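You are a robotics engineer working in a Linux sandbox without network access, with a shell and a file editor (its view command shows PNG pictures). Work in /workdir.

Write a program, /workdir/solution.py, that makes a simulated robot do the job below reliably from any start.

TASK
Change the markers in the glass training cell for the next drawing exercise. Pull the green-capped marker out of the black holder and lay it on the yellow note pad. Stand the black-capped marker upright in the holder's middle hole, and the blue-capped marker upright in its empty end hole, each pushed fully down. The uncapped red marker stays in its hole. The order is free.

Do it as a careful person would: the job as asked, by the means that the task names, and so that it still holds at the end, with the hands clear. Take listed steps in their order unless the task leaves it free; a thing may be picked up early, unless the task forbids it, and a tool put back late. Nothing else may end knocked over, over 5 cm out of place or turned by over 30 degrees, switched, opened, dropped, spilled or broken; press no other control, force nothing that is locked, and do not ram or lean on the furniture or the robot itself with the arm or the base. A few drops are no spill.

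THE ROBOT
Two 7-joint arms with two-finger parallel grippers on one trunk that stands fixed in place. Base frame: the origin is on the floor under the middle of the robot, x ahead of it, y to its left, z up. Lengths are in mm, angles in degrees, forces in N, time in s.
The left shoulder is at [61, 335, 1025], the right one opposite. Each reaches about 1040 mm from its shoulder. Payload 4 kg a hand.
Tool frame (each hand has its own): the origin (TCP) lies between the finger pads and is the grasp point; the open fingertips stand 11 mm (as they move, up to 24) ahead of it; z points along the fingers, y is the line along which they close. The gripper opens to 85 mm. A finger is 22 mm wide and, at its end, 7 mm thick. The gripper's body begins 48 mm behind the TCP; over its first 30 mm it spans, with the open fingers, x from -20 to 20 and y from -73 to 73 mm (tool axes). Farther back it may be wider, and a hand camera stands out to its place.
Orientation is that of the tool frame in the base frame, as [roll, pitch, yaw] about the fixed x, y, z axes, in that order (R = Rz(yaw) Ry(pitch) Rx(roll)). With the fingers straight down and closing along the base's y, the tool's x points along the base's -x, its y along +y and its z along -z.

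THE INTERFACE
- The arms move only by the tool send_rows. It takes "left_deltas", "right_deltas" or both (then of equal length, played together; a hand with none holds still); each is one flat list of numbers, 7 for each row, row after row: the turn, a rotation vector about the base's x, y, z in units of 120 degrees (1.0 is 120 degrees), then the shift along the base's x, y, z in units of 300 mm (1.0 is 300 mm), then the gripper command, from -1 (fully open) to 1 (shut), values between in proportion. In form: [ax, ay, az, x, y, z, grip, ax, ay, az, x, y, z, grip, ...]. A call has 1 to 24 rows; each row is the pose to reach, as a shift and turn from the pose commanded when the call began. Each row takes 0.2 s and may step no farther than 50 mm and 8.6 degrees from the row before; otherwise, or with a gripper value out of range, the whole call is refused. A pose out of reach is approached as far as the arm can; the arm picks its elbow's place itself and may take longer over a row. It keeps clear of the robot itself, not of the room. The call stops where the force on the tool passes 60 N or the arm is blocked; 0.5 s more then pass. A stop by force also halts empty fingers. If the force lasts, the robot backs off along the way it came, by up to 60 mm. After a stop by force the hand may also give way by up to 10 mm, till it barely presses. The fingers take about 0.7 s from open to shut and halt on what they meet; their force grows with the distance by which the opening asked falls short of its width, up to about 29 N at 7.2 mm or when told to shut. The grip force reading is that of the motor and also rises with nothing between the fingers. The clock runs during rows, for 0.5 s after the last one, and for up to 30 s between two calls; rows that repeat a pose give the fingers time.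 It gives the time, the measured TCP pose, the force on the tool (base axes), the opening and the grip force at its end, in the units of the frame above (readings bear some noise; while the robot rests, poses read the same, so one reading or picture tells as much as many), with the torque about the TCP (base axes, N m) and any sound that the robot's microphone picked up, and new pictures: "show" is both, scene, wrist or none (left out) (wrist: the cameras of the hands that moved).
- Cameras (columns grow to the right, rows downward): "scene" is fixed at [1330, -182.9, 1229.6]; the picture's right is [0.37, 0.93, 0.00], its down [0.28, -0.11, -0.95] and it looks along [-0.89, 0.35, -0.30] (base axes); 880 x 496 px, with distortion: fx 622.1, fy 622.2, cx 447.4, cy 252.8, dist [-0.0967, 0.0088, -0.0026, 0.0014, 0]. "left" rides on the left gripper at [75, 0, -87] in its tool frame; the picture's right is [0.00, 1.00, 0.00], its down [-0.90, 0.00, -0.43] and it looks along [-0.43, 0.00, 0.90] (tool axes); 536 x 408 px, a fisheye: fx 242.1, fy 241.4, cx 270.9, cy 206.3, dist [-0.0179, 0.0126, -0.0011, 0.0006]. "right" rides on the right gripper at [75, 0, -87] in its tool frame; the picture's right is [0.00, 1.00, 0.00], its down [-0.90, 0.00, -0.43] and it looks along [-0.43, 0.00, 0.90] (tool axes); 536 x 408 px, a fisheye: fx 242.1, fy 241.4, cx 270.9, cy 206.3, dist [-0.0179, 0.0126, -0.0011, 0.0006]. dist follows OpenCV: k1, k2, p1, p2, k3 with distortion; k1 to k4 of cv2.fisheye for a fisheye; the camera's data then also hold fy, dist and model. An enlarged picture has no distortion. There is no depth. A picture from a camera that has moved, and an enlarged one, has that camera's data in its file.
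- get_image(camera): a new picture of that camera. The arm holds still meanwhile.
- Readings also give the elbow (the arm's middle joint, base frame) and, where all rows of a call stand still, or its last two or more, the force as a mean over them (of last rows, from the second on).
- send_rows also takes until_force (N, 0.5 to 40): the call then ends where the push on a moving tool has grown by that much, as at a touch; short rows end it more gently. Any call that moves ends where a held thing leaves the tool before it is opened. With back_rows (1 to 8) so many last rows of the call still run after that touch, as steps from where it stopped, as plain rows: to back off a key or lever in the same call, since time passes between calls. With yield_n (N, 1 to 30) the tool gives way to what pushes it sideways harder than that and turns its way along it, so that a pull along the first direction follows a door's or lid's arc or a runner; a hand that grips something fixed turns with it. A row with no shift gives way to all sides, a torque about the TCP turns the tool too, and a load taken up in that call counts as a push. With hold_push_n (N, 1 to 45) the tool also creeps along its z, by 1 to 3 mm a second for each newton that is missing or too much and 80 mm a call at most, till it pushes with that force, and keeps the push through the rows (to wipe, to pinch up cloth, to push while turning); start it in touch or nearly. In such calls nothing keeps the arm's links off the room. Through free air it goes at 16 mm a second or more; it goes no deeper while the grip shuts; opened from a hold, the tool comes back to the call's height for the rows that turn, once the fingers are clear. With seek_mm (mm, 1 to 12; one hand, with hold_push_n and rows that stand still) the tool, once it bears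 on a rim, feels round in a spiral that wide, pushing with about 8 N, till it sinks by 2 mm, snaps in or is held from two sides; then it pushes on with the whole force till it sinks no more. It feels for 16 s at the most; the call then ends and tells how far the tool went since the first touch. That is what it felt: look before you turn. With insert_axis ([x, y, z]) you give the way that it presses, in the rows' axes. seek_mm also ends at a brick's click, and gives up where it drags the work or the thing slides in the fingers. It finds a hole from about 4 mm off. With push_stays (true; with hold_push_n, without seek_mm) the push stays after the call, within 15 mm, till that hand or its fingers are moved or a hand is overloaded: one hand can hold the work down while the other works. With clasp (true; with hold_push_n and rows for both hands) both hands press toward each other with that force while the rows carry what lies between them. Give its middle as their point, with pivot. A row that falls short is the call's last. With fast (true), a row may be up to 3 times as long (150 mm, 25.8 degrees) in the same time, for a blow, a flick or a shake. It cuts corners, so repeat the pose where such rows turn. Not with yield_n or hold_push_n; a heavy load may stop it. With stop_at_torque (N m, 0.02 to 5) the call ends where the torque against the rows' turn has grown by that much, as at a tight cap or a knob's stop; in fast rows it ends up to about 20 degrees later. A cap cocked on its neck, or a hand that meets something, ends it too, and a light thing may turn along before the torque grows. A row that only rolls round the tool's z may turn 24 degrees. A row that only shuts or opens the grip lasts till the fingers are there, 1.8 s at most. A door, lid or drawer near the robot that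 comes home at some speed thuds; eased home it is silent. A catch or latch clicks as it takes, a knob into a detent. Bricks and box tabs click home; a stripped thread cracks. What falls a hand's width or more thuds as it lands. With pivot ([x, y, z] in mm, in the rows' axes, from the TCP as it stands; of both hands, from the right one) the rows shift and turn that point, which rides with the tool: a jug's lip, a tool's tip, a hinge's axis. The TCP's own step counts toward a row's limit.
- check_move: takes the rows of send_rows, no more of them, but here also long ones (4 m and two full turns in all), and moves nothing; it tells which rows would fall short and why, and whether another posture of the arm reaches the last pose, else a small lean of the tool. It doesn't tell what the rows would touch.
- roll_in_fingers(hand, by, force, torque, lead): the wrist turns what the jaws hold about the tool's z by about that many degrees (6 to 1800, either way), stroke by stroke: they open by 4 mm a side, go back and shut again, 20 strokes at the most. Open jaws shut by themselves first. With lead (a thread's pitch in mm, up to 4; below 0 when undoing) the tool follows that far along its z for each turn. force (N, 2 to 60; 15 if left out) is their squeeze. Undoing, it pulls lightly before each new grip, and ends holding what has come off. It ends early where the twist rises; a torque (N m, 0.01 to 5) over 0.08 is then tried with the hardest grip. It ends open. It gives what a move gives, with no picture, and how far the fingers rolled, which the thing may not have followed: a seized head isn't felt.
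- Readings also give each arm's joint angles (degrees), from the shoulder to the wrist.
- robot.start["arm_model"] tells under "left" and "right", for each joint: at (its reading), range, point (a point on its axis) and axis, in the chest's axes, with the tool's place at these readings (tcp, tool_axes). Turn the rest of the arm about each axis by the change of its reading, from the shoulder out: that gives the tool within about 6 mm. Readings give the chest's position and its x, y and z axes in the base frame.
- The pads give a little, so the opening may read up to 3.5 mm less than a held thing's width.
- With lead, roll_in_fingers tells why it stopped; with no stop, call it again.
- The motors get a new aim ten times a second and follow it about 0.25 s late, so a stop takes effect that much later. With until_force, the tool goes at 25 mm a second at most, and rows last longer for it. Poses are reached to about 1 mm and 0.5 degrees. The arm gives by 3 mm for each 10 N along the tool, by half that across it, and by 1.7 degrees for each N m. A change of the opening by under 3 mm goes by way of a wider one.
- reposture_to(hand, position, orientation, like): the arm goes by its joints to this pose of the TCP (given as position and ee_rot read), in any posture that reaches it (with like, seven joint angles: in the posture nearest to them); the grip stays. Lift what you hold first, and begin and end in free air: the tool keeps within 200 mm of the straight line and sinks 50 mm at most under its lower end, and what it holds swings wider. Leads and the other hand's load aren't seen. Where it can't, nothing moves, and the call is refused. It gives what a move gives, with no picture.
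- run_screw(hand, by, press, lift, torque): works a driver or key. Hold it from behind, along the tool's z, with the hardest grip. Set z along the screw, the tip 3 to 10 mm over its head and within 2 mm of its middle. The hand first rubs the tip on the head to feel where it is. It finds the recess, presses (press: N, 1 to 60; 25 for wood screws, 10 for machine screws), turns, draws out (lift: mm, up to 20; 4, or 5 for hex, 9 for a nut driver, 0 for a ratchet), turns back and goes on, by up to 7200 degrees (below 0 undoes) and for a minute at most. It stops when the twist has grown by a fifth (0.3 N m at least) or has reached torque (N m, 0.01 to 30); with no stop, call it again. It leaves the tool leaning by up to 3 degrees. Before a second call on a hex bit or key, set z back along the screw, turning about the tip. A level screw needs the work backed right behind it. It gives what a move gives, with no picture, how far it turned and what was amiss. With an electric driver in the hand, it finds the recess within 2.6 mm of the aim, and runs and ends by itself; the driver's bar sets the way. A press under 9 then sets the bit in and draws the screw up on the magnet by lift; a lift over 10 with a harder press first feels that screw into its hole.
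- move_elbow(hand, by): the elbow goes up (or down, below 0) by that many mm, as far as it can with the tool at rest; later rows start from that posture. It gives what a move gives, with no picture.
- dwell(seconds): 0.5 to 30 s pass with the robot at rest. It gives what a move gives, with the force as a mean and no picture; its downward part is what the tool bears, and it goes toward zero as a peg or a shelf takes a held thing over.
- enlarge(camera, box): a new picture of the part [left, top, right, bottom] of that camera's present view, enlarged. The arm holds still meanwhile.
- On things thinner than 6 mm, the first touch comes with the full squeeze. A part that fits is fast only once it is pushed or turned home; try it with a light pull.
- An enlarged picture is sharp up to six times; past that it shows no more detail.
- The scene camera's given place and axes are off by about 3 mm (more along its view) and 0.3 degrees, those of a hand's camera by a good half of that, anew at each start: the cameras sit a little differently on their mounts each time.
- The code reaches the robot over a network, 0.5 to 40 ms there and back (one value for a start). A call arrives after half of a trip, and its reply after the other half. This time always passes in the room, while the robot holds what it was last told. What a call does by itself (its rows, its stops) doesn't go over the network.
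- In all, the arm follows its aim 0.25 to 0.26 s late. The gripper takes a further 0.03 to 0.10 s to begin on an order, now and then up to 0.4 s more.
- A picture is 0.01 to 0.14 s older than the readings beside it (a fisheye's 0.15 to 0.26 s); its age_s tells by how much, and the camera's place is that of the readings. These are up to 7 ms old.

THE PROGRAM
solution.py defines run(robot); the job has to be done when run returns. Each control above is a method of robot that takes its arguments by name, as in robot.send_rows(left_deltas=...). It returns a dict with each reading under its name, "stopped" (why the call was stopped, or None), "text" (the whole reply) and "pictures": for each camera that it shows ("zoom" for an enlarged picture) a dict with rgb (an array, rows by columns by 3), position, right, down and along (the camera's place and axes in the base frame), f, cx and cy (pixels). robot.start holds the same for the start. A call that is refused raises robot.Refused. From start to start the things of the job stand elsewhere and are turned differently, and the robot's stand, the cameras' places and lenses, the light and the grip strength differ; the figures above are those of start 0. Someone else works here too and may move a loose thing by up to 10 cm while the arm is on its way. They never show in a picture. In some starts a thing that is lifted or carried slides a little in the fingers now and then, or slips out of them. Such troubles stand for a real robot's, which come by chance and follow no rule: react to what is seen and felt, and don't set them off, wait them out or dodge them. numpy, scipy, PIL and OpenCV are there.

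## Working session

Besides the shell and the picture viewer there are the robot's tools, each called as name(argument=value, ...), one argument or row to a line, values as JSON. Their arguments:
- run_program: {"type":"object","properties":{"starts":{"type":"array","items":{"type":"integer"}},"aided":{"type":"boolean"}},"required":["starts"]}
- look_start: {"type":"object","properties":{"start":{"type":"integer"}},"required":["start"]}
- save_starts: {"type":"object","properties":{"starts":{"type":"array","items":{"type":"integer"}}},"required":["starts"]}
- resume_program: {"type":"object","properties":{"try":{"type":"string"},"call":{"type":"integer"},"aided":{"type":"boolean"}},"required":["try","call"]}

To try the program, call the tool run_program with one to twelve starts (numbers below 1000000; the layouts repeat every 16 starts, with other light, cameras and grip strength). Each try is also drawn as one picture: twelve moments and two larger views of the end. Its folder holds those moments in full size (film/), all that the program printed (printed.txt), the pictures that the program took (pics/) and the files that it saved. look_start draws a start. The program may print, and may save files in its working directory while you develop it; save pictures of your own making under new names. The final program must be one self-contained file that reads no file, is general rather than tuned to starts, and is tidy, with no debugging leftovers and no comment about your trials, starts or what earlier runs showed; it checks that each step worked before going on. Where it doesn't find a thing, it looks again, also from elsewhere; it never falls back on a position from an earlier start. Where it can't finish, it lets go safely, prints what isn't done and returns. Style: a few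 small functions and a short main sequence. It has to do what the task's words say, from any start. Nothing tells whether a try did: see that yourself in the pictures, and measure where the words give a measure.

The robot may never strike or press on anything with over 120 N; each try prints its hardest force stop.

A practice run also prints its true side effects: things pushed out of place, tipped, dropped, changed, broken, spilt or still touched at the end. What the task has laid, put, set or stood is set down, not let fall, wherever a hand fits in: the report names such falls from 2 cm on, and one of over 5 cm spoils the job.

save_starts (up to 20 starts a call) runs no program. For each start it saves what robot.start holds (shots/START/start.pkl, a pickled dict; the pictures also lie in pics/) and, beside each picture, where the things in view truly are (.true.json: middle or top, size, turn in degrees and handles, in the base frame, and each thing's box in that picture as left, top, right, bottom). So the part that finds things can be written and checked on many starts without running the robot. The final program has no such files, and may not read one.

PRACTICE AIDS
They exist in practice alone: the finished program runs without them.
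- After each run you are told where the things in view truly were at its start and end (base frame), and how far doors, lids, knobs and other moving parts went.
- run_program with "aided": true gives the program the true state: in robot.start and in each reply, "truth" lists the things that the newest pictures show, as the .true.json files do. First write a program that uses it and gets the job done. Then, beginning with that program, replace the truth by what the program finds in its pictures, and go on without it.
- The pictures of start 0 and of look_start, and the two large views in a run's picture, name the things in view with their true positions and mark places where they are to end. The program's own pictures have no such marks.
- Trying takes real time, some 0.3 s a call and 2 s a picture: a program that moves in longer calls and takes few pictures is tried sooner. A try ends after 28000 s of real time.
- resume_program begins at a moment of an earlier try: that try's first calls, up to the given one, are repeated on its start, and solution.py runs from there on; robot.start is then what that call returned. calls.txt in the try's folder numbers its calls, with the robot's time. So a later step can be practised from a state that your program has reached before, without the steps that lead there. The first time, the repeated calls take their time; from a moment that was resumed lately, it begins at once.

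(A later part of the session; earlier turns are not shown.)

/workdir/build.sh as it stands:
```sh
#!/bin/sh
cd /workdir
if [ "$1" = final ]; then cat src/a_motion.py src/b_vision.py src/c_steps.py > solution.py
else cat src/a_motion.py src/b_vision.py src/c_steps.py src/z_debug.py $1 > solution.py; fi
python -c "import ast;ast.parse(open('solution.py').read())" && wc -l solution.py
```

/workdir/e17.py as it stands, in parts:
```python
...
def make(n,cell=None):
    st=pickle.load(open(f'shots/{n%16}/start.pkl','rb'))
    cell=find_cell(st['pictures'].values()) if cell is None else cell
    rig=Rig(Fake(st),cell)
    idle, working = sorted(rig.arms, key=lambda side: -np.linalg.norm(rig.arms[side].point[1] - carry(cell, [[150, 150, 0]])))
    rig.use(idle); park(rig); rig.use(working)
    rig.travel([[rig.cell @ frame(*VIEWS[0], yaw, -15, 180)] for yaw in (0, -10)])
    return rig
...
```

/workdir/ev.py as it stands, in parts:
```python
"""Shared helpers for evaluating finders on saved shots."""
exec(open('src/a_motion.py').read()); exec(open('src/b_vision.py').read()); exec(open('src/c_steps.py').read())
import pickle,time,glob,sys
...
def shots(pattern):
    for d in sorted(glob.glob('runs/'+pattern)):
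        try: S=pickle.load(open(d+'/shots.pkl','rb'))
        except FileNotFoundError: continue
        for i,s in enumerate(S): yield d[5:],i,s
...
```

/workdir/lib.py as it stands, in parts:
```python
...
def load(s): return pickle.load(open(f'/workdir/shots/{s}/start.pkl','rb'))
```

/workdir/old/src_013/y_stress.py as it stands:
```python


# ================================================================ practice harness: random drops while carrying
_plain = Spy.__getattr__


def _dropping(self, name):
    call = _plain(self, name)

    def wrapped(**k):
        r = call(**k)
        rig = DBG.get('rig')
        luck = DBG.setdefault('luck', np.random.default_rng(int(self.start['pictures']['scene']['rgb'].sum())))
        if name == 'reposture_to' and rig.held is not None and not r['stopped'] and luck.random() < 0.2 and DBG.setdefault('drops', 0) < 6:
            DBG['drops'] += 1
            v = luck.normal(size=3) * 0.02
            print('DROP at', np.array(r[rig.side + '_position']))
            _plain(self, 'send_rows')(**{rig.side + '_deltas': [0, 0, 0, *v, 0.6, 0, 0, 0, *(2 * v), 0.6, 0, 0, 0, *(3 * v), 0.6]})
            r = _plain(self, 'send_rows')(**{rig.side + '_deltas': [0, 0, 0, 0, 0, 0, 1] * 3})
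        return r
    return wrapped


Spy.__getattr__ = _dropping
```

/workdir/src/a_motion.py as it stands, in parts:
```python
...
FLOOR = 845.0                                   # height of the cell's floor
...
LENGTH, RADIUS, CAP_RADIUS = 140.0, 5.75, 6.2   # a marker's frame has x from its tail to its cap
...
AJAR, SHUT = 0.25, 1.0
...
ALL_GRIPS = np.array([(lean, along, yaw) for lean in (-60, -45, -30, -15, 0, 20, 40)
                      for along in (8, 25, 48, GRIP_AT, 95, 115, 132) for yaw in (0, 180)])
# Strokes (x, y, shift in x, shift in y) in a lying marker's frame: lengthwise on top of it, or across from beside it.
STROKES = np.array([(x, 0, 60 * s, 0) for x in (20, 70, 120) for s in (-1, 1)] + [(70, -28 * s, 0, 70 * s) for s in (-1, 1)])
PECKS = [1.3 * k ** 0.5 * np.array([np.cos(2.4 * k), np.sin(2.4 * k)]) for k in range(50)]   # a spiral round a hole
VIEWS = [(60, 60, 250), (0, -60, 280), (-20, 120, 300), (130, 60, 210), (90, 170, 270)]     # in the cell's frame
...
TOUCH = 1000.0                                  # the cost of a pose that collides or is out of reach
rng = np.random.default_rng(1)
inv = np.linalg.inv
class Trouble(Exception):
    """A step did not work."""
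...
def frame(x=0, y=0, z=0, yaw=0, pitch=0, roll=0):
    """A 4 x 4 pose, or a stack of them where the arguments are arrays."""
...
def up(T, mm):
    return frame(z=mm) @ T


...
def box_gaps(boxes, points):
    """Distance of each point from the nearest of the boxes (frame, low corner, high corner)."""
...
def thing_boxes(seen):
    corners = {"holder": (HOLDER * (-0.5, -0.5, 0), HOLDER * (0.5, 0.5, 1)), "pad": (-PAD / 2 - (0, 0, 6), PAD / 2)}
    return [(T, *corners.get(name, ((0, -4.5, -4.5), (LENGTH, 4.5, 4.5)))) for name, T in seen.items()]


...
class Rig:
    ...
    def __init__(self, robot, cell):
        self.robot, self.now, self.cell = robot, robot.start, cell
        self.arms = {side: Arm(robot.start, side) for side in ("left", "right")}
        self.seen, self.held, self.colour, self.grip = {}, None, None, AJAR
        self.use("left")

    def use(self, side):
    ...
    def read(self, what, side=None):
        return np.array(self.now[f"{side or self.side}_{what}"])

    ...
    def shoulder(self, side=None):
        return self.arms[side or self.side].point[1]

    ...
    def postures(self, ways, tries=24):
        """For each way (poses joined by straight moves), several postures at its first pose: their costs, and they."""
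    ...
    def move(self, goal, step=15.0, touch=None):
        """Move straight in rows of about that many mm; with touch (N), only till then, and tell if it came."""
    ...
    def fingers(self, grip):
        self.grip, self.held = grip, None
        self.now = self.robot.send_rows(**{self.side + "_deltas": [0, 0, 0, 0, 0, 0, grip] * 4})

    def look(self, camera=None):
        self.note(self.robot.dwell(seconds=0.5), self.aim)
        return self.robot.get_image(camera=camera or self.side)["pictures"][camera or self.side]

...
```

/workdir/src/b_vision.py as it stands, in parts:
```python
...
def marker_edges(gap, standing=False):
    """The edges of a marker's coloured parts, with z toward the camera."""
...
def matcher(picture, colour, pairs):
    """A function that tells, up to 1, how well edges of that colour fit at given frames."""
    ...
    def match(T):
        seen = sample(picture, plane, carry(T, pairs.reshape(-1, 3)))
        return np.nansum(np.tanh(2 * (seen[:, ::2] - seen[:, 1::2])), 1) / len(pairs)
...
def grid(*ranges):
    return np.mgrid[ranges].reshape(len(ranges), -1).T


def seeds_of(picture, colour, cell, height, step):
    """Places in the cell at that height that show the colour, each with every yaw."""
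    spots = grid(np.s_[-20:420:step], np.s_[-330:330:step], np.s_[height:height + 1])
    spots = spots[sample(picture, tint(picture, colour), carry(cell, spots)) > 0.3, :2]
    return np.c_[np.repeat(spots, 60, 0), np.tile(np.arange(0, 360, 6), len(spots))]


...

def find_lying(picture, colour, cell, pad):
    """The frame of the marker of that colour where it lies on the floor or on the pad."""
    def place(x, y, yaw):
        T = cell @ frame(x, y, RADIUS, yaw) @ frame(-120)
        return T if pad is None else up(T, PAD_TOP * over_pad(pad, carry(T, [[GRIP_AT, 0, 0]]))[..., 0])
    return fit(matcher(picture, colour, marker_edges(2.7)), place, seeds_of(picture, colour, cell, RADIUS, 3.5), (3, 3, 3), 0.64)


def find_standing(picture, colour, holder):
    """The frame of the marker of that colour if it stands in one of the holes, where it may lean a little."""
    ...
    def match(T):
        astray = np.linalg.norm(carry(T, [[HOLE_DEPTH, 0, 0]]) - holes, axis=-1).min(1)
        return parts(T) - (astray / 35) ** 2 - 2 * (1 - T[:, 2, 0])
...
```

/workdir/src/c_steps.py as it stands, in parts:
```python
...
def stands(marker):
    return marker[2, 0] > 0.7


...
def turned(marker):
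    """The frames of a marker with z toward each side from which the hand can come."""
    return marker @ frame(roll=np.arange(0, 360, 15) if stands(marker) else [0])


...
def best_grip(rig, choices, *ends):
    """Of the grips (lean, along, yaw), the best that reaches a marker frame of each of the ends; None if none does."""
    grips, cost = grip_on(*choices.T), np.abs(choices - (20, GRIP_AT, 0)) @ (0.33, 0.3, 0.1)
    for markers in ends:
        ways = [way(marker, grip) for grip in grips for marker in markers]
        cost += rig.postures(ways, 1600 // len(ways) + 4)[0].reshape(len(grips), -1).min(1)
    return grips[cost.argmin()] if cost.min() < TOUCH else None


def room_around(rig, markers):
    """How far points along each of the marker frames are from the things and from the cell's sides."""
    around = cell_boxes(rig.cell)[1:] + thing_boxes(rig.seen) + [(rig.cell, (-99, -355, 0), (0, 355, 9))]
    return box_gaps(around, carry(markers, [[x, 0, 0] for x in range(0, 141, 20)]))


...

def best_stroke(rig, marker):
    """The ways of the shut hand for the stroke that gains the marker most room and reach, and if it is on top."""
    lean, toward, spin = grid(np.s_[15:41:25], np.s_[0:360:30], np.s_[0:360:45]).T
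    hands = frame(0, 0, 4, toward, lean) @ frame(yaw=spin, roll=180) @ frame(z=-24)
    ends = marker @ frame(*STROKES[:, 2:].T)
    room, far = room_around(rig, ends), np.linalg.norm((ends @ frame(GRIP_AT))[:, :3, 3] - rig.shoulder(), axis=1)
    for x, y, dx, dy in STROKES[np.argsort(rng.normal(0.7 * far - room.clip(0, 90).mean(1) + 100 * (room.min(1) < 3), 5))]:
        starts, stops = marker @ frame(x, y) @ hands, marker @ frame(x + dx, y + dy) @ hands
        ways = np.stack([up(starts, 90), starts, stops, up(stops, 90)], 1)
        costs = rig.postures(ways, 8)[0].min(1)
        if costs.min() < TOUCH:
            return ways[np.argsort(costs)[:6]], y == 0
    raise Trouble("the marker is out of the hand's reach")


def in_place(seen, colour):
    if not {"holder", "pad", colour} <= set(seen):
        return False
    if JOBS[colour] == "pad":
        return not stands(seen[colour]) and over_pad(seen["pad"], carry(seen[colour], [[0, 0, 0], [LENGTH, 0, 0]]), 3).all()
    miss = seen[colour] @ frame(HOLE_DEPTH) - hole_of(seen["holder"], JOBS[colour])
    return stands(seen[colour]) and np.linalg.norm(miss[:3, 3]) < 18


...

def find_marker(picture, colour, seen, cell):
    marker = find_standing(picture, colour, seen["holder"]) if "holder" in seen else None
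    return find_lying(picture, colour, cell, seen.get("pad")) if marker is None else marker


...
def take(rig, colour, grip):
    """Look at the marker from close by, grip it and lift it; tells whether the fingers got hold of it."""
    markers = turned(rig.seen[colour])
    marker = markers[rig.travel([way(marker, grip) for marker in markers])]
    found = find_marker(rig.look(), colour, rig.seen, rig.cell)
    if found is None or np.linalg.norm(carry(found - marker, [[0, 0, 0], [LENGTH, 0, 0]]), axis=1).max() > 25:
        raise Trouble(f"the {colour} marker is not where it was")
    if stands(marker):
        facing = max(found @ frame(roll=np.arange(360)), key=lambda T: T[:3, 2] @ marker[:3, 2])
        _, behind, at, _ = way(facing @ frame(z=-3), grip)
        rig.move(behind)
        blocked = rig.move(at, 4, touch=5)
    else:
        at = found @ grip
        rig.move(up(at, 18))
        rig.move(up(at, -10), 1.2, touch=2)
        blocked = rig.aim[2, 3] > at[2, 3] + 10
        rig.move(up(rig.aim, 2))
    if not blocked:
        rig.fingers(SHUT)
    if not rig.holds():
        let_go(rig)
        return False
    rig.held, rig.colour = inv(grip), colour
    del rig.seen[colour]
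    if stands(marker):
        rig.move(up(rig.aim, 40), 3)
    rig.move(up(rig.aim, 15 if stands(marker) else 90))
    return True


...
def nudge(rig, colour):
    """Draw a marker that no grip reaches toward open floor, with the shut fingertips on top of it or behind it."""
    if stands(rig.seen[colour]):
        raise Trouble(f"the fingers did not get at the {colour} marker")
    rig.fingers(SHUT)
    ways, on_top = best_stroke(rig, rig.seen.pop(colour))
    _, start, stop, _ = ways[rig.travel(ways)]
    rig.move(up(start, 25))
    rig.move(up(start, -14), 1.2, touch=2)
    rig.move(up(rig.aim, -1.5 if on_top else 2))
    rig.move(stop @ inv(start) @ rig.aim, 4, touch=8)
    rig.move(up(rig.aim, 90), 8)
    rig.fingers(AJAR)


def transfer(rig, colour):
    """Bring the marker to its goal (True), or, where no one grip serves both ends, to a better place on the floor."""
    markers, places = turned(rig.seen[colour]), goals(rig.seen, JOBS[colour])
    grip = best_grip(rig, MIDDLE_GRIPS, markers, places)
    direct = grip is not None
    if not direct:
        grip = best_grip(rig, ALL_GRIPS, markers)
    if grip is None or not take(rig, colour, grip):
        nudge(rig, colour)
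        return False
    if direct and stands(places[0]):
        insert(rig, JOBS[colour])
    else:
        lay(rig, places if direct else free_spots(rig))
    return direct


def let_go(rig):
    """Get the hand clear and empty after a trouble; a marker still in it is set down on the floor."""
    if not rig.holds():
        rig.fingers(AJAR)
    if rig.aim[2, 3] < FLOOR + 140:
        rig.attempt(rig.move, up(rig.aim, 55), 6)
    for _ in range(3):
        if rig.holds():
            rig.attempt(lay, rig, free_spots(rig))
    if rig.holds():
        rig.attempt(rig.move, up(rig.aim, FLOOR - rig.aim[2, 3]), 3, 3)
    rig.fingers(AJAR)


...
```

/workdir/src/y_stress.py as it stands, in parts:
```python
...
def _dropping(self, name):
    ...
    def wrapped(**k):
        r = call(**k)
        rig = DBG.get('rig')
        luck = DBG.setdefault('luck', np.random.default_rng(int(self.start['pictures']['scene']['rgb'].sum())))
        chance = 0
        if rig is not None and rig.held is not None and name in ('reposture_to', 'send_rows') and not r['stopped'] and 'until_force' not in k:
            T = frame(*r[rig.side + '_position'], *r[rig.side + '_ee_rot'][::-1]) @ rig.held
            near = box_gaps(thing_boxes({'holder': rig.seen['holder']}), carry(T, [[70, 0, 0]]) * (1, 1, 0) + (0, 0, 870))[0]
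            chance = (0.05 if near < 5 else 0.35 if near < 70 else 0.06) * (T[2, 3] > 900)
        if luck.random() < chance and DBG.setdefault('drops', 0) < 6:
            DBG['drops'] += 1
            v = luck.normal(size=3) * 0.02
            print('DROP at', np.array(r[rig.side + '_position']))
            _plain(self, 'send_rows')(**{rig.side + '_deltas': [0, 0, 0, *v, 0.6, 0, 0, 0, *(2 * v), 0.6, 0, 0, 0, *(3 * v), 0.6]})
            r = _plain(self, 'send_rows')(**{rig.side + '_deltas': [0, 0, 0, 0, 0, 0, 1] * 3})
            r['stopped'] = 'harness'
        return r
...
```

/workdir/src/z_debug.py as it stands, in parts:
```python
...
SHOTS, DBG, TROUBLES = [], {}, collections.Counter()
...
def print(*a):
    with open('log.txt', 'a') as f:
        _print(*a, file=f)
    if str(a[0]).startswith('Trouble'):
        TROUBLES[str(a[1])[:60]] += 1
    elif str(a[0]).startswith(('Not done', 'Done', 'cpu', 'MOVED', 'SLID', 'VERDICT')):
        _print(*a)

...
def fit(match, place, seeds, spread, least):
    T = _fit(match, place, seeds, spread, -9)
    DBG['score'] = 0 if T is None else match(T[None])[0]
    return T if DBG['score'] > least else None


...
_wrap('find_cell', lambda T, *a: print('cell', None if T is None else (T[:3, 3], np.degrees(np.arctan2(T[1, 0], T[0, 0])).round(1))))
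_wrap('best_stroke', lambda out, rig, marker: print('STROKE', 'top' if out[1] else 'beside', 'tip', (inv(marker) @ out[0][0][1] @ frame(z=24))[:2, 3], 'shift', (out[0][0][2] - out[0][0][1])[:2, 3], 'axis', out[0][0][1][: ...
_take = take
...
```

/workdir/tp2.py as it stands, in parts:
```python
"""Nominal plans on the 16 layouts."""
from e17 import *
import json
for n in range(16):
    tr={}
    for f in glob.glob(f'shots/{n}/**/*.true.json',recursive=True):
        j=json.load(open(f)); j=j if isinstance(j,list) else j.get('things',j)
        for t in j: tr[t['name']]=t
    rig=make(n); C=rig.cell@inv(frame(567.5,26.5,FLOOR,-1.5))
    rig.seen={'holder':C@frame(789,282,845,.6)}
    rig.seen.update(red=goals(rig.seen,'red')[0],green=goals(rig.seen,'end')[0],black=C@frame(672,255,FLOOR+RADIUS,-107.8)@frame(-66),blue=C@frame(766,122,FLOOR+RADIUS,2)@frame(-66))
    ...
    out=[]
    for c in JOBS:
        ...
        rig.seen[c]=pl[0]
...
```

```bash
cd /workdir && grep -n -B14 -A14 -m1 'MOVED black marker holder' runs/015_start126/log.txt | cut -c1-220
```

```text
23-#18 t34 transfer/take/take/travel p[ 643.3  192.8 1031.3] F[-0.1  0.7 -0.6] w31.4 q[ 47  40  22  71  36  71 -89]   
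24-#19 t36 transfer/take/take/travel p[ 664.5  211.8 1009.6] F[-0.4 -0.6 -0.1] w31.4 q[  48   48   22   73   49   71 -113]   
25-#21 SHOT 2 transfer/take/take/look [('green mar', [689.0, 331.0, 943.0]), ('note pad', [683.0, -69.0, 848.0]), ('black mar', [622.0, 305.0, 851.0]), ('blue mark', [716.0, 172.0, 851.0]), ('black mar', [739.0, 332.0, 8
26-     standing green score 0.85 [ 688.2  324.6  877.   689.2  331.7 1016.9] ERR [-0.8 -6.4  0.   0.2  0.7 -0.1] 
27-#22 t39 transfer/take/take/move p[646.2 258.9 976.7] F[-0.2  0.6 -0.9] w31.4    
28-#23 t43 transfer/take/take/move p[679.2 312.  950.2] F[-0.2 -0.9 -0.8] w31.4    
29-#24 t45 transfer/take/take/fingers p[679.3 312.1 950.1] F[ 0.  -1.4  0.2] w10.4    
30-#25 t48 transfer/take/take/move p[679.6 311.9 990.8] F[-0.1  0.2  0.1] w10.4  inhand [ 0.4  1.  -3.1  0.2 -1.8  4.2]  
31-#26 t49 transfer/take/take/move p[ 678.7  312.  1006.3] F[ 0.9  0.7 -0.3] w10.4  inhand [-0.1  1.5 -3.6 -0.3 -1.1  3.2]  
32-DROP at [ 678.7  312.  1006.3]
33-#27 t50 transfer/take/take/move p[669.6 325.8 994. ] F[-0.8 -0.1 -0.1] w17.6  inhand [-43.8 -14.6   3.  -44.9   3.3   4.2]  
34-#28 t52 transfer/take/take/move p[669.9 325.5 994.2] F[ 0.5 -0.7  0.4] w12.8  inhand [-44.4  -1.5   1.5 -44.4   0.3   4.7]  
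35-Trouble: the arm fell short: harness
36-MOVED red marker [760. 334. 943.] [723. 290. 943.] #28-29
37:MOVED black marker holder [733. 335. 876.] [701. 274. 876.] #28-29
38-#29 t54 let_go/lay/travel p[ 650.3  258.2 1009.3] F[ 1.   2.2 -0.7] w12.8 q[  49   41   31   82   40   60 -113] inhand [-44.4  -1.    0.8 -44.4   0.1   4.5]  
39-DROP at [ 650.3  258.2 1009.3]
40-#30 t55 let_go/lay/travel p[ 655.1  254.5 1012.8] F[ 0.8 -0.8 -1. ] w16.9  inhand [-59.8   8.   -6.2 -60.5  -0.5   5.3]  
41-#31 t56 let_go/lay/travel p[ 654.3  254.9 1012.7] F[-0.4 -1.   0.1] w13.2  inhand [-60.2   3.1  -5.3 -60.7  -1.    5.2]  
42-Trouble: the arm fell short: harness
43-#32 t58 let_go/lay/travel p[ 637.9  222.6 1013.8] F[-5.3  2.9 21.5] w14.5 q[  47   37   32   76   20   62 -109] inhand [-25.8  15.7 -78.6 -59.2  -1.8  10.6]  
44-Trouble: the arm fell short: None
45-MOVED red marker [724. 289. 943.] [701. 272. 960.] #32-33
46-MOVED black marker holder [702. 273. 876.] [696. 268. 889.] #32-33
47-#33 t60 let_go/lay/travel p[ 622.8  190.  1007.3] F[-4.4  2.  16.3] w12.9 q[  43   33   33   76    1   62 -109] inhand [  35.2    1.2 -113.2  -56.6   -0.    18.2]  
48-Trouble: the arm fell short: None
49-#34 t61 let_go/move p[ 623.8  189.5 1007.8] F[-0.3  1.   1.2] w12.9  inhand [  38.6    2.  -114.5  -57.5   -0.1   18.4] stopped in row 2 (left hand): the force on the tool changed by as much as was asked; the commande
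50-MOVED red marker [701. 273. 960.] [713. 280. 943.] #34-35
51-MOVED black marker holder [696. 268. 889.] [691. 264. 876.] #34-35
```

```bash
cd /workdir && python - <<'E'
import glob,re,numpy as np
for f in sorted(glob.glob('runs/0[01]*_start*/log.txt')):
    if f.split('/')[1][:3] in ('013','014','015'): continue
    out=[];prev=None
    for l in open(f):
        m=re.search(r'inhand \[([^\]]*)\]',l)
        if l.startswith('TAKE'): prev=None
        if m:
            v=np.array(m.group(1).split(),float)
            w=float(re.search(r' w([\d.]+)',l).group(1))
            if prev is not None and np.abs(v-prev).max()>4: out.append((l.split()[0],l.split()[2].split('/')[-2:],(v-prev).round().astype(int).tolist(),w))
            prev=v
    for o in out: print(f.split('/')[1],*o)
E
```

```text
011_start3 #164 ['insert', 'travel'] [-57, -28, -78, -62, -46, -110] 7.1
011_start3 #165 ['insert', 'travel'] [-4, 0, -7, -4, -2, -4] 0.1
011_start4 #114 ['insert', 'travel'] [6, -15, -108, 0, -50, -92] 0.1
011_start5 #31 ['lay', 'travel'] [3, -10, -103, -1, -25, -136] 0.0
011_start5 #83 ['insert', 'travel'] [0, -6, -100, -5, -35, -86] 0.0
011_start5 #193 ['insert', 'travel'] [-62, -10, -52, -128, -89, -140] 0.0
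012_start100 #31 ['lay', 'move'] [-2, -2, -19, -2, -3, -19] 0.0
012_start100 #139 ['lay', 'travel'] [5, 1, -97, 4, -1, -85] 1.8
012_start104 #111 ['lay', 'travel'] [15, -37, -92, 11, -70, -85] 0.0
012_start104 #156 ['insert', 'travel'] [-79, 12, -23, -115, -16, -113] 0.0
012_start105 #285 ['insert', 'move'] [17, 30, 32, -19, -34, -37] 10.0
012_start105 #286 ['insert', 'move'] [-17, -30, -33, 19, 33, 38] 10.0
012_start111 #118 ['insert', 'travel'] [-10, -1, -3, -10, 0, -5] 9.7
012_start111 #119 ['insert', 'travel'] [-66, -1, 23, -169, -74, -92] 0.0
012_start111 #140 ['insert', 'travel'] [9, 0, -93, 5, -13, -122] 0.0
012_start111 #190 ['insert', 'move'] [-73, -128, -15, -215, 5, 33] 0.0
012_start111 #249 ['insert', 'move'] [40, 52, 32, -46, -58, -36] 10.1
012_start111 #250 ['insert', 'move'] [-41, -51, -34, 46, 58, 37] 10.1
```

```bash
cd /workdir && python - <<'E'
import glob,re,pickle,numpy as np
n=0;odd=0
for f in sorted(glob.glob('runs/01[1-5]_start*/log.txt')):
    pend=None
    for l in open(f):
        if l.startswith('DROP') or (l.startswith('Trouble: the marker slipped') and pend is None): pend=l.strip()
        m=re.match(r'#\d+ SHOT (\d+) survey/look (.*)',l)
        if m and pend:
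            T=eval(m.group(2)); n+=1
            for name,c in T:
                if 'mar' in name and 861<c[2]<940 and abs(c[2]-876)>1: print(f.split('/')[1],m.group(1),pend[:40],name,c); odd+=1
            pend=None
print(n,odd)
E
```

```text
015_start128 3 DROP at [ 723.8  226.9 1001.3] green mar [764.0, 255.0, 912.0]
161 1
```

```bash
cd /workdir && mkdir -p old && cp -r src old/src_015 && python - <<'E'
import re
def sub(f,a,b):
    s=open(f).read(); assert s.count(a)==1,(f,a,s.count(a)); open(f,'w').write(s.replace(a,b))
A,B,C,Z='src/a_motion.py','src/b_vision.py','src/c_steps.py','src/z_debug.py'
sub(A,'''# Strokes (x, y, shift in x, shift in y) in a lying marker's frame: lengthwise on top of it, or across from beside it.
STROKES = np.array([(x, 0, 60 * s, 0) for x in (20, 70, 120) for s in (-1, 1)] + [(70, -28 * s, 0, 70 * s) for s in (-1, 1)])
''','''# Strokes (x, y, shift in x, shift in y) that push a lying marker along or across, in its frame.
STROKES = np.array([(70 - 96 * s, 0, 70 * s, 0) for s in (-1, 1)]
                   + [(x, -27 * s, 0, 70 * s) for x in (15, 70, 125) for s in (-1, 1)])
''')
sub(A,'''        self.seen, self.held, self.colour, self.grip = {}, None, None, AJAR
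''','''        self.seen, self.held, self.colour, self.grip = {}, None, None, AJAR
        self.missed = []                        # the grips that have failed in a row
''')
sub(B,'def find_lying(picture, colour, cell, pad):','def find_lying(picture, colour, cell, pad, least):')
sub(B,'''    return fit(matcher(picture, colour, marker_edges(2.7)), place, seeds_of(picture, colour, cell, RADIUS, 3.5), (3, 3, 3), 0.64)''',
'''    seeds = seeds_of(picture, colour, cell, RADIUS, 3.5)
    return fit(matcher(picture, colour, marker_edges(2.7)), place, seeds, (3, 3, 3), least)''')
sub(C,'''def find_marker(picture, colour, seen, cell):
    marker = find_standing(picture, colour, seen["holder"]) if "holder" in seen else None
    return find_lying(picture, colour, cell, seen.get("pad")) if marker is None else marker
''','''def find_marker(picture, colour, seen, cell, least=0.64):
    marker = find_standing(picture, colour, seen["holder"]) if "holder" in seen else None
    return find_lying(picture, colour, cell, seen.get("pad"), least) if marker is None else marker
''')
sub(C,'''(0.33, 0.3, 0.1)
''','''(0.33, 0.3, 0.1)
    cost += sum(TOUCH / 2 * (grips == grip).all((1, 2)) for grip in rig.missed)
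''')
sub(C,'''    """The ways of the shut hand for the stroke that gains the marker most room and reach, and if it is on top."""''',
'''    """The ways of the shut hand for the stroke that gains the marker most room and reach."""''')
sub(C,'''    ends = marker @ frame(*STROKES[:, 2:].T)
''','''    ends = marker @ frame(*0.8 * STROKES[:, 2:].T)
''')
sub(C,'return ways[np.argsort(costs)[:6]], y == 0','return ways[np.argsort(costs)[:6]]')
sub(C,'''    """Look at the marker from close by, grip it and lift it; tells whether the fingers got hold of it."""
    markers = turned(rig.seen[colour])
''','''    """Look at the marker from close by, where a part of it may be out of view, grip it and lift it."""
    rig.missed.append(grip)
    markers = turned(rig.seen[colour])
''')
sub(C,'found = find_marker(rig.look(), colour, rig.seen, rig.cell)','found = find_marker(rig.look(), colour, rig.seen, rig.cell, least=0.45)')
sub(C,'''        let_go(rig)
        return False
    rig.held, rig.colour = inv(grip), colour
''','''        raise Trouble(f"the fingers did not get hold of the {colour} marker")
    rig.held, rig.colour, rig.missed = inv(grip), colour, []
''')
sub(C,'''    rig.move(up(rig.aim, 15 if stands(marker) else 90))
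    return True
''','''    rig.move(up(rig.aim, 20 if stands(marker) else 90))
''')
sub(C,'''    """Draw a marker that no grip reaches toward open floor, with the shut fingertips on top of it or behind it."""
    if stands(rig.seen[colour]):
        raise Trouble(f"the fingers did not get at the {colour} marker")
    rig.fingers(SHUT)
    ways, on_top = best_stroke(rig, rig.seen.pop(colour))
''','''    """Push a lying marker that the fingers can't grip toward open floor, with the shut fingertips."""
    rig.missed = []
    rig.fingers(SHUT)
    ways = best_stroke(rig, rig.seen.pop(colour))
''')
sub(C,'rig.move(up(rig.aim, -1.5 if on_top else 2))','rig.move(up(rig.aim, 2.5))')
sub(C,'''    if grip is None or not take(rig, colour, grip):
        nudge(rig, colour)
        return False
''','''    if not stands(markers[0]) and (grip is None or len(rig.missed) > 1):
        nudge(rig, colour)
        return False
    if grip is None:
        raise Trouble(f"no grip reaches the {colour} marker")
    take(rig, colour, grip)
''')
sub(C,'if rig.aim[2, 3] < FLOOR + 140:','if rig.aim[2, 3] < FLOOR + 160:')
sub(Z,"""print('STROKE', 'top' if out[1] else 'beside', 'tip', (inv(marker) @ out[0][0][1] @ frame(z=24))[:2, 3], 'shift', (out[0][0][2] - out[0][0][1])[:2, 3], 'axis', out[0][0][1][:3, 2] * 100))""",
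"""print('STROKE', 'tip', (inv(marker) @ out[0][1] @ frame(z=24))[:2, 3], 'shift', (out[0][2] - out[0][1])[:2, 3], 'axis', out[0][1][:3, 2] * 100))""")
E
cat > src/x_nudge.py <<'E'


# ================================================================ practice harness: pretend that no grip is clear
_best = best_grip


def best_grip(rig, choices, *ends):
    if not stands(ends[0][0]) and DBG.setdefault('pretend', 0) < 6:
        if choices is ALL_GRIPS:
            DBG['pretend'] += 1
        return None
    return _best(rig, choices, *ends)
E
./build.sh src/x_nudge.py; grep -n "find_lying" ev.py e1*.py tp2.py | head
```

```text
885 solution.py
e10.py:14:        for kind,f in (('stand',lambda:find_standing(p,c,H@frame(1.5,-2))),('lie',lambda:find_lying(p,c,s['cell'],None))):
```

run_program(
  starts=[128,129,138,119],
  aided=true,
)

```text
start 128: the program ran to its end; ended at 519 s after 303 calls; force stops 0; side effects: none; picture: runs/016_start128/film.png
truly, at the start (base frame, mm): green marker middle [739.0, 281.0, 943.0], turned 180.0 degrees; note pad middle [695.0, -80.0, 850.0], turned 108.0 degrees; black marker middle [672.0, 255.0, 851.0], turned 159.0 degrees; black marker holder second hole top [778.0, 281.0, 877.0], turned -179.0 degrees; blue marker middle [766.0, 122.0, 851.0], turned -90.0 degrees; black marker holder third hole top [739.0, 281.0, 877.0], turned -179.0 degrees; cell door middle [251.0, 401.0, 1227.0], turned to 105.0 degrees (shut 0.0, open 110.0); marker cap middle [655.0, 202.0, 852.0], turned 159.0 degrees
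truly, at the end (base frame, mm): green marker middle [699.0, -76.0, 859.0], turned -85.0 degrees; note pad middle [695.0, -80.0, 850.0], turned 108.0 degrees; black marker middle [585.0, 315.0, 853.0], turned -61.0 degrees; black marker holder second hole top [778.0, 281.0, 877.0], turned -179.0 degrees; blue marker middle [739.0, 282.0, 943.0], turned -106.0 degrees; black marker holder third hole top [739.0, 281.0, 877.0], turned -179.0 degrees; cell door middle [253.0, 406.0, 1227.0], turned to 106.1 degrees (shut 0.0, open 110.0); marker cap middle [536.0, 288.0, 853.0], turned -61.0 degrees
truly, parts that move: cell door turns from 0 (shut) to 110 (open) degrees: 105 at the start, 105 to 106.1 on the way, 106.1 at the end; toy car wheel turns from 0 (shut) to 360 (open) degrees: 0 at the start, 0 to 0 on the way, 0 at the end; toy car wheel turns from 0 (shut) to 360 (open) degrees: 0 at the start, 0 to 0 on the way, 0 at the end; toy car wheel turns from 0 (shut) to 360 (open) degrees: 0 at the start, 0 to 0 on the way, 0 at the end; toy car wheel turns from 0 (shut) to 360 (open) degrees: 0 at the start, 0 to 0 on the way, 0 at the end
MOVED black marker [672. 255. 851.] [636. 278. 852.] #55-56
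MOVED black marker [636. 278. 852.] [604. 311. 853.] #78-79
MOVED black marker [604. 310. 853.] [627. 313. 853.] #107-108
MOVED black marker [625. 316. 854.] [624. 291. 854.] #132-133
MOVED black marker [624. 291. 854.] [584. 317. 853.] #155-156
MOVED blue marker [766. 122. 851.] [710. 115. 851.] #194-195
Not done: the black marker.
VERDICT tilt black 90.0 blue 0.0 green-pad [4. 4. 9.]
cpu 106 {'the black marker is not where it was': 1}

start 129: the program ran to its end; ended at 459 s after 243 calls; force stops 0; side effects: none; picture: runs/016_start129/film.png
truly, at the start (base frame, mm): green marker middle [689.0, 331.0, 943.0], turned 180.0 degrees; note pad middle [637.0, -30.0, 850.0], turned 137.0 degrees; black marker middle [622.0, 305.0, 851.0], turned 159.0 degrees; black marker holder second hole top [728.0, 332.0, 877.0], turned -179.0 degrees; blue marker middle [716.0, 172.0, 851.0], turned -90.0 degrees; black marker holder third hole top [689.0, 331.0, 877.0], turned -179.0 degrees; cell door middle [201.0, 451.0, 1227.0], turned to 105.0 degrees (shut 0.0, open 110.0); marker cap middle [605.0, 252.0, 852.0], turned 159.0 degrees; marker cap middle [689.0, 331.0, 999.0], turned 180.0 degrees
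truly, at the end (base frame, mm): green marker middle [636.0, -38.0, 859.0], turned 166.0 degrees; note pad middle [636.0, -30.0, 850.0], turned 137.0 degrees; black marker middle [729.0, 329.0, 943.0], turned -33.0 degrees; black marker holder second hole top [729.0, 329.0, 877.0], turned -178.0 degrees; blue marker middle [689.0, 327.0, 943.0], turned -94.0 degrees; black marker holder third hole top [690.0, 328.0, 877.0], turned -178.0 degrees; cell door middle [201.0, 451.0, 1227.0], turned to 105.0 degrees (shut 0.0, open 110.0)
truly, parts that move: cell door turns from 0 (shut) to 110 (open) degrees: 105 at the start, 105 to 105 on the way, 105 at the end; toy car wheel turns from 0 (shut) to 360 (open) degrees: 0 at the start, 0 to 0 on the way, 0 at the end; toy car wheel turns from 0 (shut) to 360 (open) degrees: 0 at the start, 0 to 0 on the way, 0 at the end; toy car wheel turns from 0 (shut) to 360 (open) degrees: 0 at the start, 0 to 0 on the way, 0 at the end
MOVED black marker [622. 305. 851.] [604. 314. 853.] #49-50
MOVED black marker [599. 319. 852.] [583. 338. 853.] #66-67
MOVED black marker [583. 337. 853.] [598. 331. 853.] #93-94
MOVED black marker [597. 331. 852.] [642. 309. 851.] #111-112
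MOVED black marker [644. 309. 851.] [627. 317. 851.] #129-130
MOVED black marker [627. 317. 851.] [612. 336. 852.] #146-147
MOVED black marker [612. 336. 852.] [618. 329. 851.] #147-148
Done.
VERDICT tilt black 0.0 blue 0.0 green-pad [ 0. -8.  9.]
cpu 68 {}

start 138: the program ran to its end; ended at 495 s after 265 calls; force stops 0; side effects: none; picture: runs/016_start138/film.png
truly, at the start (base frame, mm): green marker middle [686.0, -288.0, 943.0], turned 135.0 degrees; note pad middle [427.0, -479.0, 850.0], turned 73.0 degrees; black marker middle [621.0, -259.0, 851.0], turned 114.0 degrees; black marker holder second hole top [714.0, -315.0, 877.0], turned 136.0 degrees; blue marker middle [593.0, -420.0, 851.0], turned -135.0 degrees; black marker holder third hole top [686.0, -288.0, 877.0], turned 136.0 degrees; cell door middle [426.0, 141.0, 1227.0], turned to 105.0 degrees (shut 0.0, open 110.0); peg middle [563.0, -738.0, 863.0], turned 135.0 degrees; peg middle [599.0, -690.0, 863.0], turned 135.0 degrees; marker cap middle [571.0, -285.0, 852.0], turned 114.0 degrees; marker cap middle [634.0, -458.0, 852.0], turned -135.0 degrees; marker cap middle [686.0, -288.0, 999.0], turned 135.0 degrees; peg middle [647.0, -726.0, 863.0], turned 135.0 degrees; peg board middle [629.0, -750.0, 852.0], turned 143.0 degrees
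truly, at the end (base frame, mm): green marker middle [426.0, -481.0, 859.0], turned 103.0 degrees; note pad middle [427.0, -479.0, 850.0], turned 73.0 degrees; black marker middle [714.0, -316.0, 943.0], turned -83.0 degrees; black marker holder second hole top [714.0, -316.0, 877.0], turned 136.0 degrees; blue marker middle [687.0, -289.0, 943.0], turned -113.0 degrees; black marker holder third hole top [686.0, -289.0, 877.0], turned 136.0 degrees; cell door middle [426.0, 141.0, 1227.0], turned to 105.0 degrees (shut 0.0, open 110.0)
truly, parts that move: cell door turns from 0 (shut) to 110 (open) degrees: 105 at the start, 105 to 105 on the way, 105 at the end; toy car wheel turns from 0 (shut) to 360 (open) degrees: 0 at the start, 0 to 0 on the way, 0 at the end; toy car wheel turns from 0 (shut) to 360 (open) degrees: 0 at the start, 0 to 0 on the way, 0 at the end; toy car wheel turns from 0 (shut) to 360 (open) degrees: 0 at the start, 0 to 0 on the way, 0 at the end; cell door handle turns from 0 (shut) to 90 (open) degrees: 0 at the start, 0 to 0 on the way, 0 at the end
MOVED black marker [ 621. -259.  851.] [ 622. -225.  851.] #50-51
MOVED black marker [ 622. -226.  851.] [ 610. -234.  851.] #67-68
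MOVED black marker [ 610. -234.  851.] [ 570. -208.  853.] #85-86
MOVED black marker [ 575. -214.  851.] [ 620. -250.  851.] #109-110
MOVED black marker [ 620. -251.  851.] [ 577. -215.  851.] #126-127
MOVED black marker [ 577. -215.  851.] [ 598. -228.  851.] #143-144
Done.
VERDICT tilt black 1.0 blue 0.0 green-pad [-1. -2.  9.]
cpu 69 {}

start 119: the program ran to its end; ended at 232 s after 125 calls; force stops 0; side effects: legal pad was pushed out of place; picture: runs/016_start119/film.png
truly, at the start (base frame, mm): green marker middle [689.0, 281.0, 943.0], turned -180.0 degrees; note pad middle [598.0, -81.0, 850.0], turned 118.0 degrees; black marker middle [622.0, 256.0, 851.0], turned 159.0 degrees; black marker holder second hole top [728.0, 282.0, 877.0], turned -179.0 degrees; blue marker middle [716.0, 122.0, 851.0], turned -90.0 degrees; black marker holder third hole top [689.0, 281.0, 877.0], turned -179.0 degrees; cell door middle [201.0, 401.0, 1227.0], turned to 105.0 degrees (shut 0.0, open 110.0); marker cap middle [605.0, 202.0, 852.0], turned 159.0 degrees; marker cap middle [689.0, 281.0, 999.0], turned -180.0 degrees
truly, at the end (base frame, mm): green marker middle [551.0, -28.0, 860.0], turned 86.0 degrees; note pad middle [515.0, -71.0, 851.0], turned 148.0 degrees; black marker middle [622.0, 256.0, 851.0], turned 159.0 degrees; black marker holder second hole top [728.0, 282.0, 877.0], turned -179.0 degrees; blue marker middle [716.0, 122.0, 851.0], turned -90.0 degrees; black marker holder third hole top [689.0, 281.0, 877.0], turned -179.0 degrees; cell door middle [201.0, 401.0, 1227.0], turned to 105.0 degrees (shut 0.0, open 110.0); cell door handle middle [-65.0, 518.0, 1170.0], turned to 0.0 degrees (shut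 0.0, open 90.0)
truly, parts that move: cell door turns from 0 (shut) to 110 (open) degrees: 105 at the start, 105 to 105 on the way, 105 at the end; toy car wheel turns from 0 (shut) to 360 (open) degrees: 0 at the start, 0 to 0 on the way, 0 at the end; cell door handle turns from 0 (shut) to 90 (open) degrees: 0 at the start, 0 to 0 on the way, 0 at the end
MOVED note pad [598. -82. 850.] [556. -72. 851.] #72-73
MOVED note pad [556. -72. 851.] [516. -71. 851.] #89-90
Not done: the green and the black and the blue marker.
VERDICT tilt black 89.0 blue 89.0 green-pad [36. 43.  9.]
cpu 38 {'the marker slipped out of the fingers': 1}
```

```bash
cd /workdir && python - <<'E'
s=open('src/c_steps.py').read()
a=s.index('def best_stroke'); b=s.index('def in_place')
s=s[:a]+'''def ranked_strokes(rig, marker):
    """The strokes that push the marker and nothing else, first those that gain it most room and reach."""
    x, y, dx, dy = STROKES.T
    lever, share = (x - 70) / 55, np.linspace(0, 1, 8)[:, None]
    ends = marker @ frame(70 + 0.8 * dx, dy * (0.8 - 0.45 * np.abs(lever)), 0, 0.4 * lever * dy) @ frame(-70)
    tips = (marker @ frame(x + dx * share, y + dy * share, -RADIUS))[..., :3, 3]
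    room, far = room_around(rig, ends), np.linalg.norm((ends @ frame(70))[:, :3, 3] - rig.shoulder(), axis=1)
    safe = box_gaps(thing_boxes(rig.seen), tips).min(0) > 12
    safe &= room.min(1) >= min(15, room_around(rig, marker).min() - 2)
    cost = rng.normal(0.7 * np.maximum(far, 700) - room.clip(0, 90).mean(1), 4)
    return STROKES[safe][np.argsort(cost[safe])]


def best_stroke(rig, marker):
    """The ways of the shut hand for the best stroke that it can make."""
    lean, toward, spin = grid(np.s_[15:41:25], np.s_[0:360:30], np.s_[0:360:45]).T
    hands = frame(0, 0, 4, toward, lean) @ frame(yaw=spin, roll=180) @ frame(z=-24)
    for x, y, dx, dy in ranked_strokes(rig, marker):
        starts, stops = marker @ frame(x, y) @ hands, marker @ frame(x + dx, y + dy) @ hands
        ways = np.stack([up(starts, 90), starts, stops, up(stops, 90)], 1)
        costs = rig.postures(ways, 8)[0].min(1)
        if costs.min() < TOUCH:
            return ways[np.argsort(costs)[:6]]
    raise Trouble("the marker is out of the hand's reach")


'''+s[b:]
open('src/c_steps.py','w').write(s)
E
cat e19.py; cat ev.py | head -12
```

```text
from e17 import *
for n,c in [(113,'black'),(116,'black'),(118,'black'),(119,'green'),(123,'green')]:
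    S=pickle.load(open(f'runs/013_start{n}/shots.pkl','rb'))[-1]
    rig=make(n,S['cell']); rig.seen=dict(S['seen'])
    for k in range(3):
        m=rig.seen.pop(c); rig.grip=SHUT; t=time.time()
        try: ways,top=best_stroke(rig,m)
        except Trouble as e: print(n,e); break
        w=ways[0]; rig.grip=AJAR
        rig.seen[c]=w[2]@inv(w[1])@m
        g=best_grip(rig,ALL_GRIPS,turned(rig.seen[c]))
        print(n,c,top,(inv(m)@w[1]@frame(z=24))[:2,3],(w[2]-w[1])[:2,3],'axis',w[1][:3,2]*100,'x',w[1][:3,0]*100,round(time.time()-t,1),'then',name(g))
        if g is not None: break
"""Shared helpers for evaluating finders on saved shots."""
exec(open('src/a_motion.py').read()); exec(open('src/b_vision.py').read()); exec(open('src/c_steps.py').read())
import pickle,time,glob,sys
np.set_printoptions(precision=1,suppress=True,linewidth=220)
_fit=fit; D={}
def fit(match,place,seeds,spread,least):
    T=_fit(match,place,seeds,spread,-9); D['s']=0 if T is None else match(T[None])[0]; D['match']=match; return T
def true_ends(truth,colour):
    for t in truth or []:
        if t['name']==colour+' marker':
            caps=np.array([c['centre'] for c in truth if c['name']=='marker cap'] or [[0,0,0]]); d=caps-t['centre']
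            d=d[np.argmin(abs(np.linalg.norm(d,axis=1)-56))]
```

```bash
cd /workdir && cat > e21.py <<'E'
from e17 import *
import collections
r=np.random.default_rng(int(sys.argv[1])); res=collections.Counter()
for run in sys.argv[2:]:
    n=int(run.split('start')[1])
    S=pickle.load(open(f'runs/{run}/shots.pkl','rb'))
    s=[s for s in S if len(s['seen'])==6][0]
    rig=make(n,s['cell']); base={k:v for k,v in s['seen'].items() if k not in ('black','green')}
    done=0
    while done<14:
        rig.seen=dict(base)
        m=rig.cell@frame(r.uniform(40,320),r.uniform(100,305),RADIUS,r.uniform(0,360))@frame(-70)
        rm=room_around(rig,m).min()
        if not 5<rm<22: continue
        done+=1; log=[]
        p0=(inv(rig.cell)@m@frame(70)); where=(p0[:2,3].round(),round(np.degrees(np.arctan2(p0[1,0],p0[0,0]))))
        for k in range(5):
            rig.seen['black']=m; rig.grip=AJAR
            g=best_grip(rig,ALL_GRIPS,turned(m))
            if g is not None: log.append(name(g)); res[k]+=1; break
            rig.seen.pop('black'); rig.grip=SHUT
            try: w=best_stroke(rig,m)[0]
            except Trouble: log.append('STUCK'); res['stuck']+=1; break
            a,b=(inv(m)@w[1]@frame(z=24))[:2,3],(inv(m)@w[2]@frame(z=24))[:2,3]; dx,dy=b-a; l=(a[0]-70)/55
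            m=m@frame(70+.8*dx,dy*(.8-.45*abs(l)),0,.4*l*dy)@frame(-70); log.append(f'{a.round()}')
        else: res['long']+=1
        print(run,*where,*log,flush=True)
print(res)
E
(OMP_NUM_THREADS=1 timeout 560 python e21.py 1 016_start128 016_start129 > o1.txt 2>&1 &  OMP_NUM_THREADS=1 timeout 560 python e21.py 2 016_start138 016_start119 > o2.txt 2>&1; wait); cat o1.txt o2.txt
```

```text
016_start128 [118. 133.] -11 -0@72
016_start128 [ 57. 231.] -53 20@72
016_start128 [ 94. 117.] -52 -0@72
016_start128 [117. 101.] -128 20@95
016_start128 [100. 231.] -70 -0@132
016_start128 [ 86. 177.] 114 -0@72
016_start128 [ 70. 230.] 137 -0@48r
016_start128 [319. 150.] 92 [-26.   0.] STUCK
016_start128 [141. 232.] 137 [125. -27.] -0@95
016_start128 [147. 203.] 6 -15@48
016_start128 [293. 103.] 109 STUCK
016_start128 [ 76. 146.] -158 20@72
016_start128 [ 49. 138.] -117 20@72
016_start128 [ 73. 174.] 34 -0@72
016_start129 [121. 120.] -93 20@72
016_start129 [ 72. 196.] 33 -0@72
016_start129 [180. 187.] -153 20@115
016_start129 [ 79. 302.] 1 [-26.   0.] [-26.   0.] STUCK
016_start129 [142. 112.] -130 20@48
016_start129 [186. 198.] -165 20@132
016_start129 [214. 202.] 13 -45@8
016_start129 [273. 111.] -62 -15@25
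016_start129 [ 85. 191.] 158 -0@72
016_start129 [160. 125.] -12 -15@72
016_start129 [212. 151.] 36 -15@72
016_start129 [238. 163.] -175 20@95
016_start129 [252. 164.] 130 -15@48r
016_start129 [ 85. 248.] 142 20@72r
Counter({0: 24, 'stuck': 3, 1: 1})
016_start138 [ 66. 223.] -98 20@72
016_start138 [ 54. 180.] 132 -15@72
016_start138 [212. 159.] -33 20@72
016_start138 [ 92. 194.] -119 20@72
016_start138 [ 64. 152.] -137 20@72
016_start138 [148. 192.] -70 20@72
016_start138 [194. 159.] 38 -15@72
016_start138 [ 83. 180.] -155 20@72
016_start138 [312. 155.] 93 [-26.   0.] STUCK
016_start138 [158. 161.] -126 20@72
016_start138 [ 95. 113.] -61 20@72
016_start138 [240. 149.] 27 -0@72
016_start138 [245. 154.] 4 -0@72
016_start138 [ 83. 189.] -145 20@72
016_start119 [109. 223.] 157 -0@72r
016_start119 [140. 118.] 54 -0@72
016_start119 [127. 193.] -100 20@72
016_start119 [136. 175.] 88 -0@72
016_start119 [ 56. 197.] -54 20@72
016_start119 [ 66. 250.] 39 -45@72
016_start119 [285. 141.] -70 [15. 27.] -15@72
016_start119 [ 97. 146.] -70 20@72
016_start119 [ 88. 219.] 73 -15@48
016_start119 [233. 121.] -167 20@25
016_start119 [ 47. 110.] -123 20@72
016_start119 [113. 105.] -117 20@48
016_start119 [249. 191.] 17 [15. 27.] -30@72
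016_start119 [155. 125.] 163 20@72
Counter({0: 25, 1: 2, 'stuck': 1})
```

```bash
cd /workdir && sed -i "s/'pretend', 0) < 6/'pretend', 0) < 3/" src/x_nudge.py && cat src/y_stress.py src/x_nudge.py > src/xy.py && sed -i "s/'drops', 0) < 6/'drops', 0) < 4/" src/xy.py && ./build.sh src/xy.py
```

```text
926 solution.py
```

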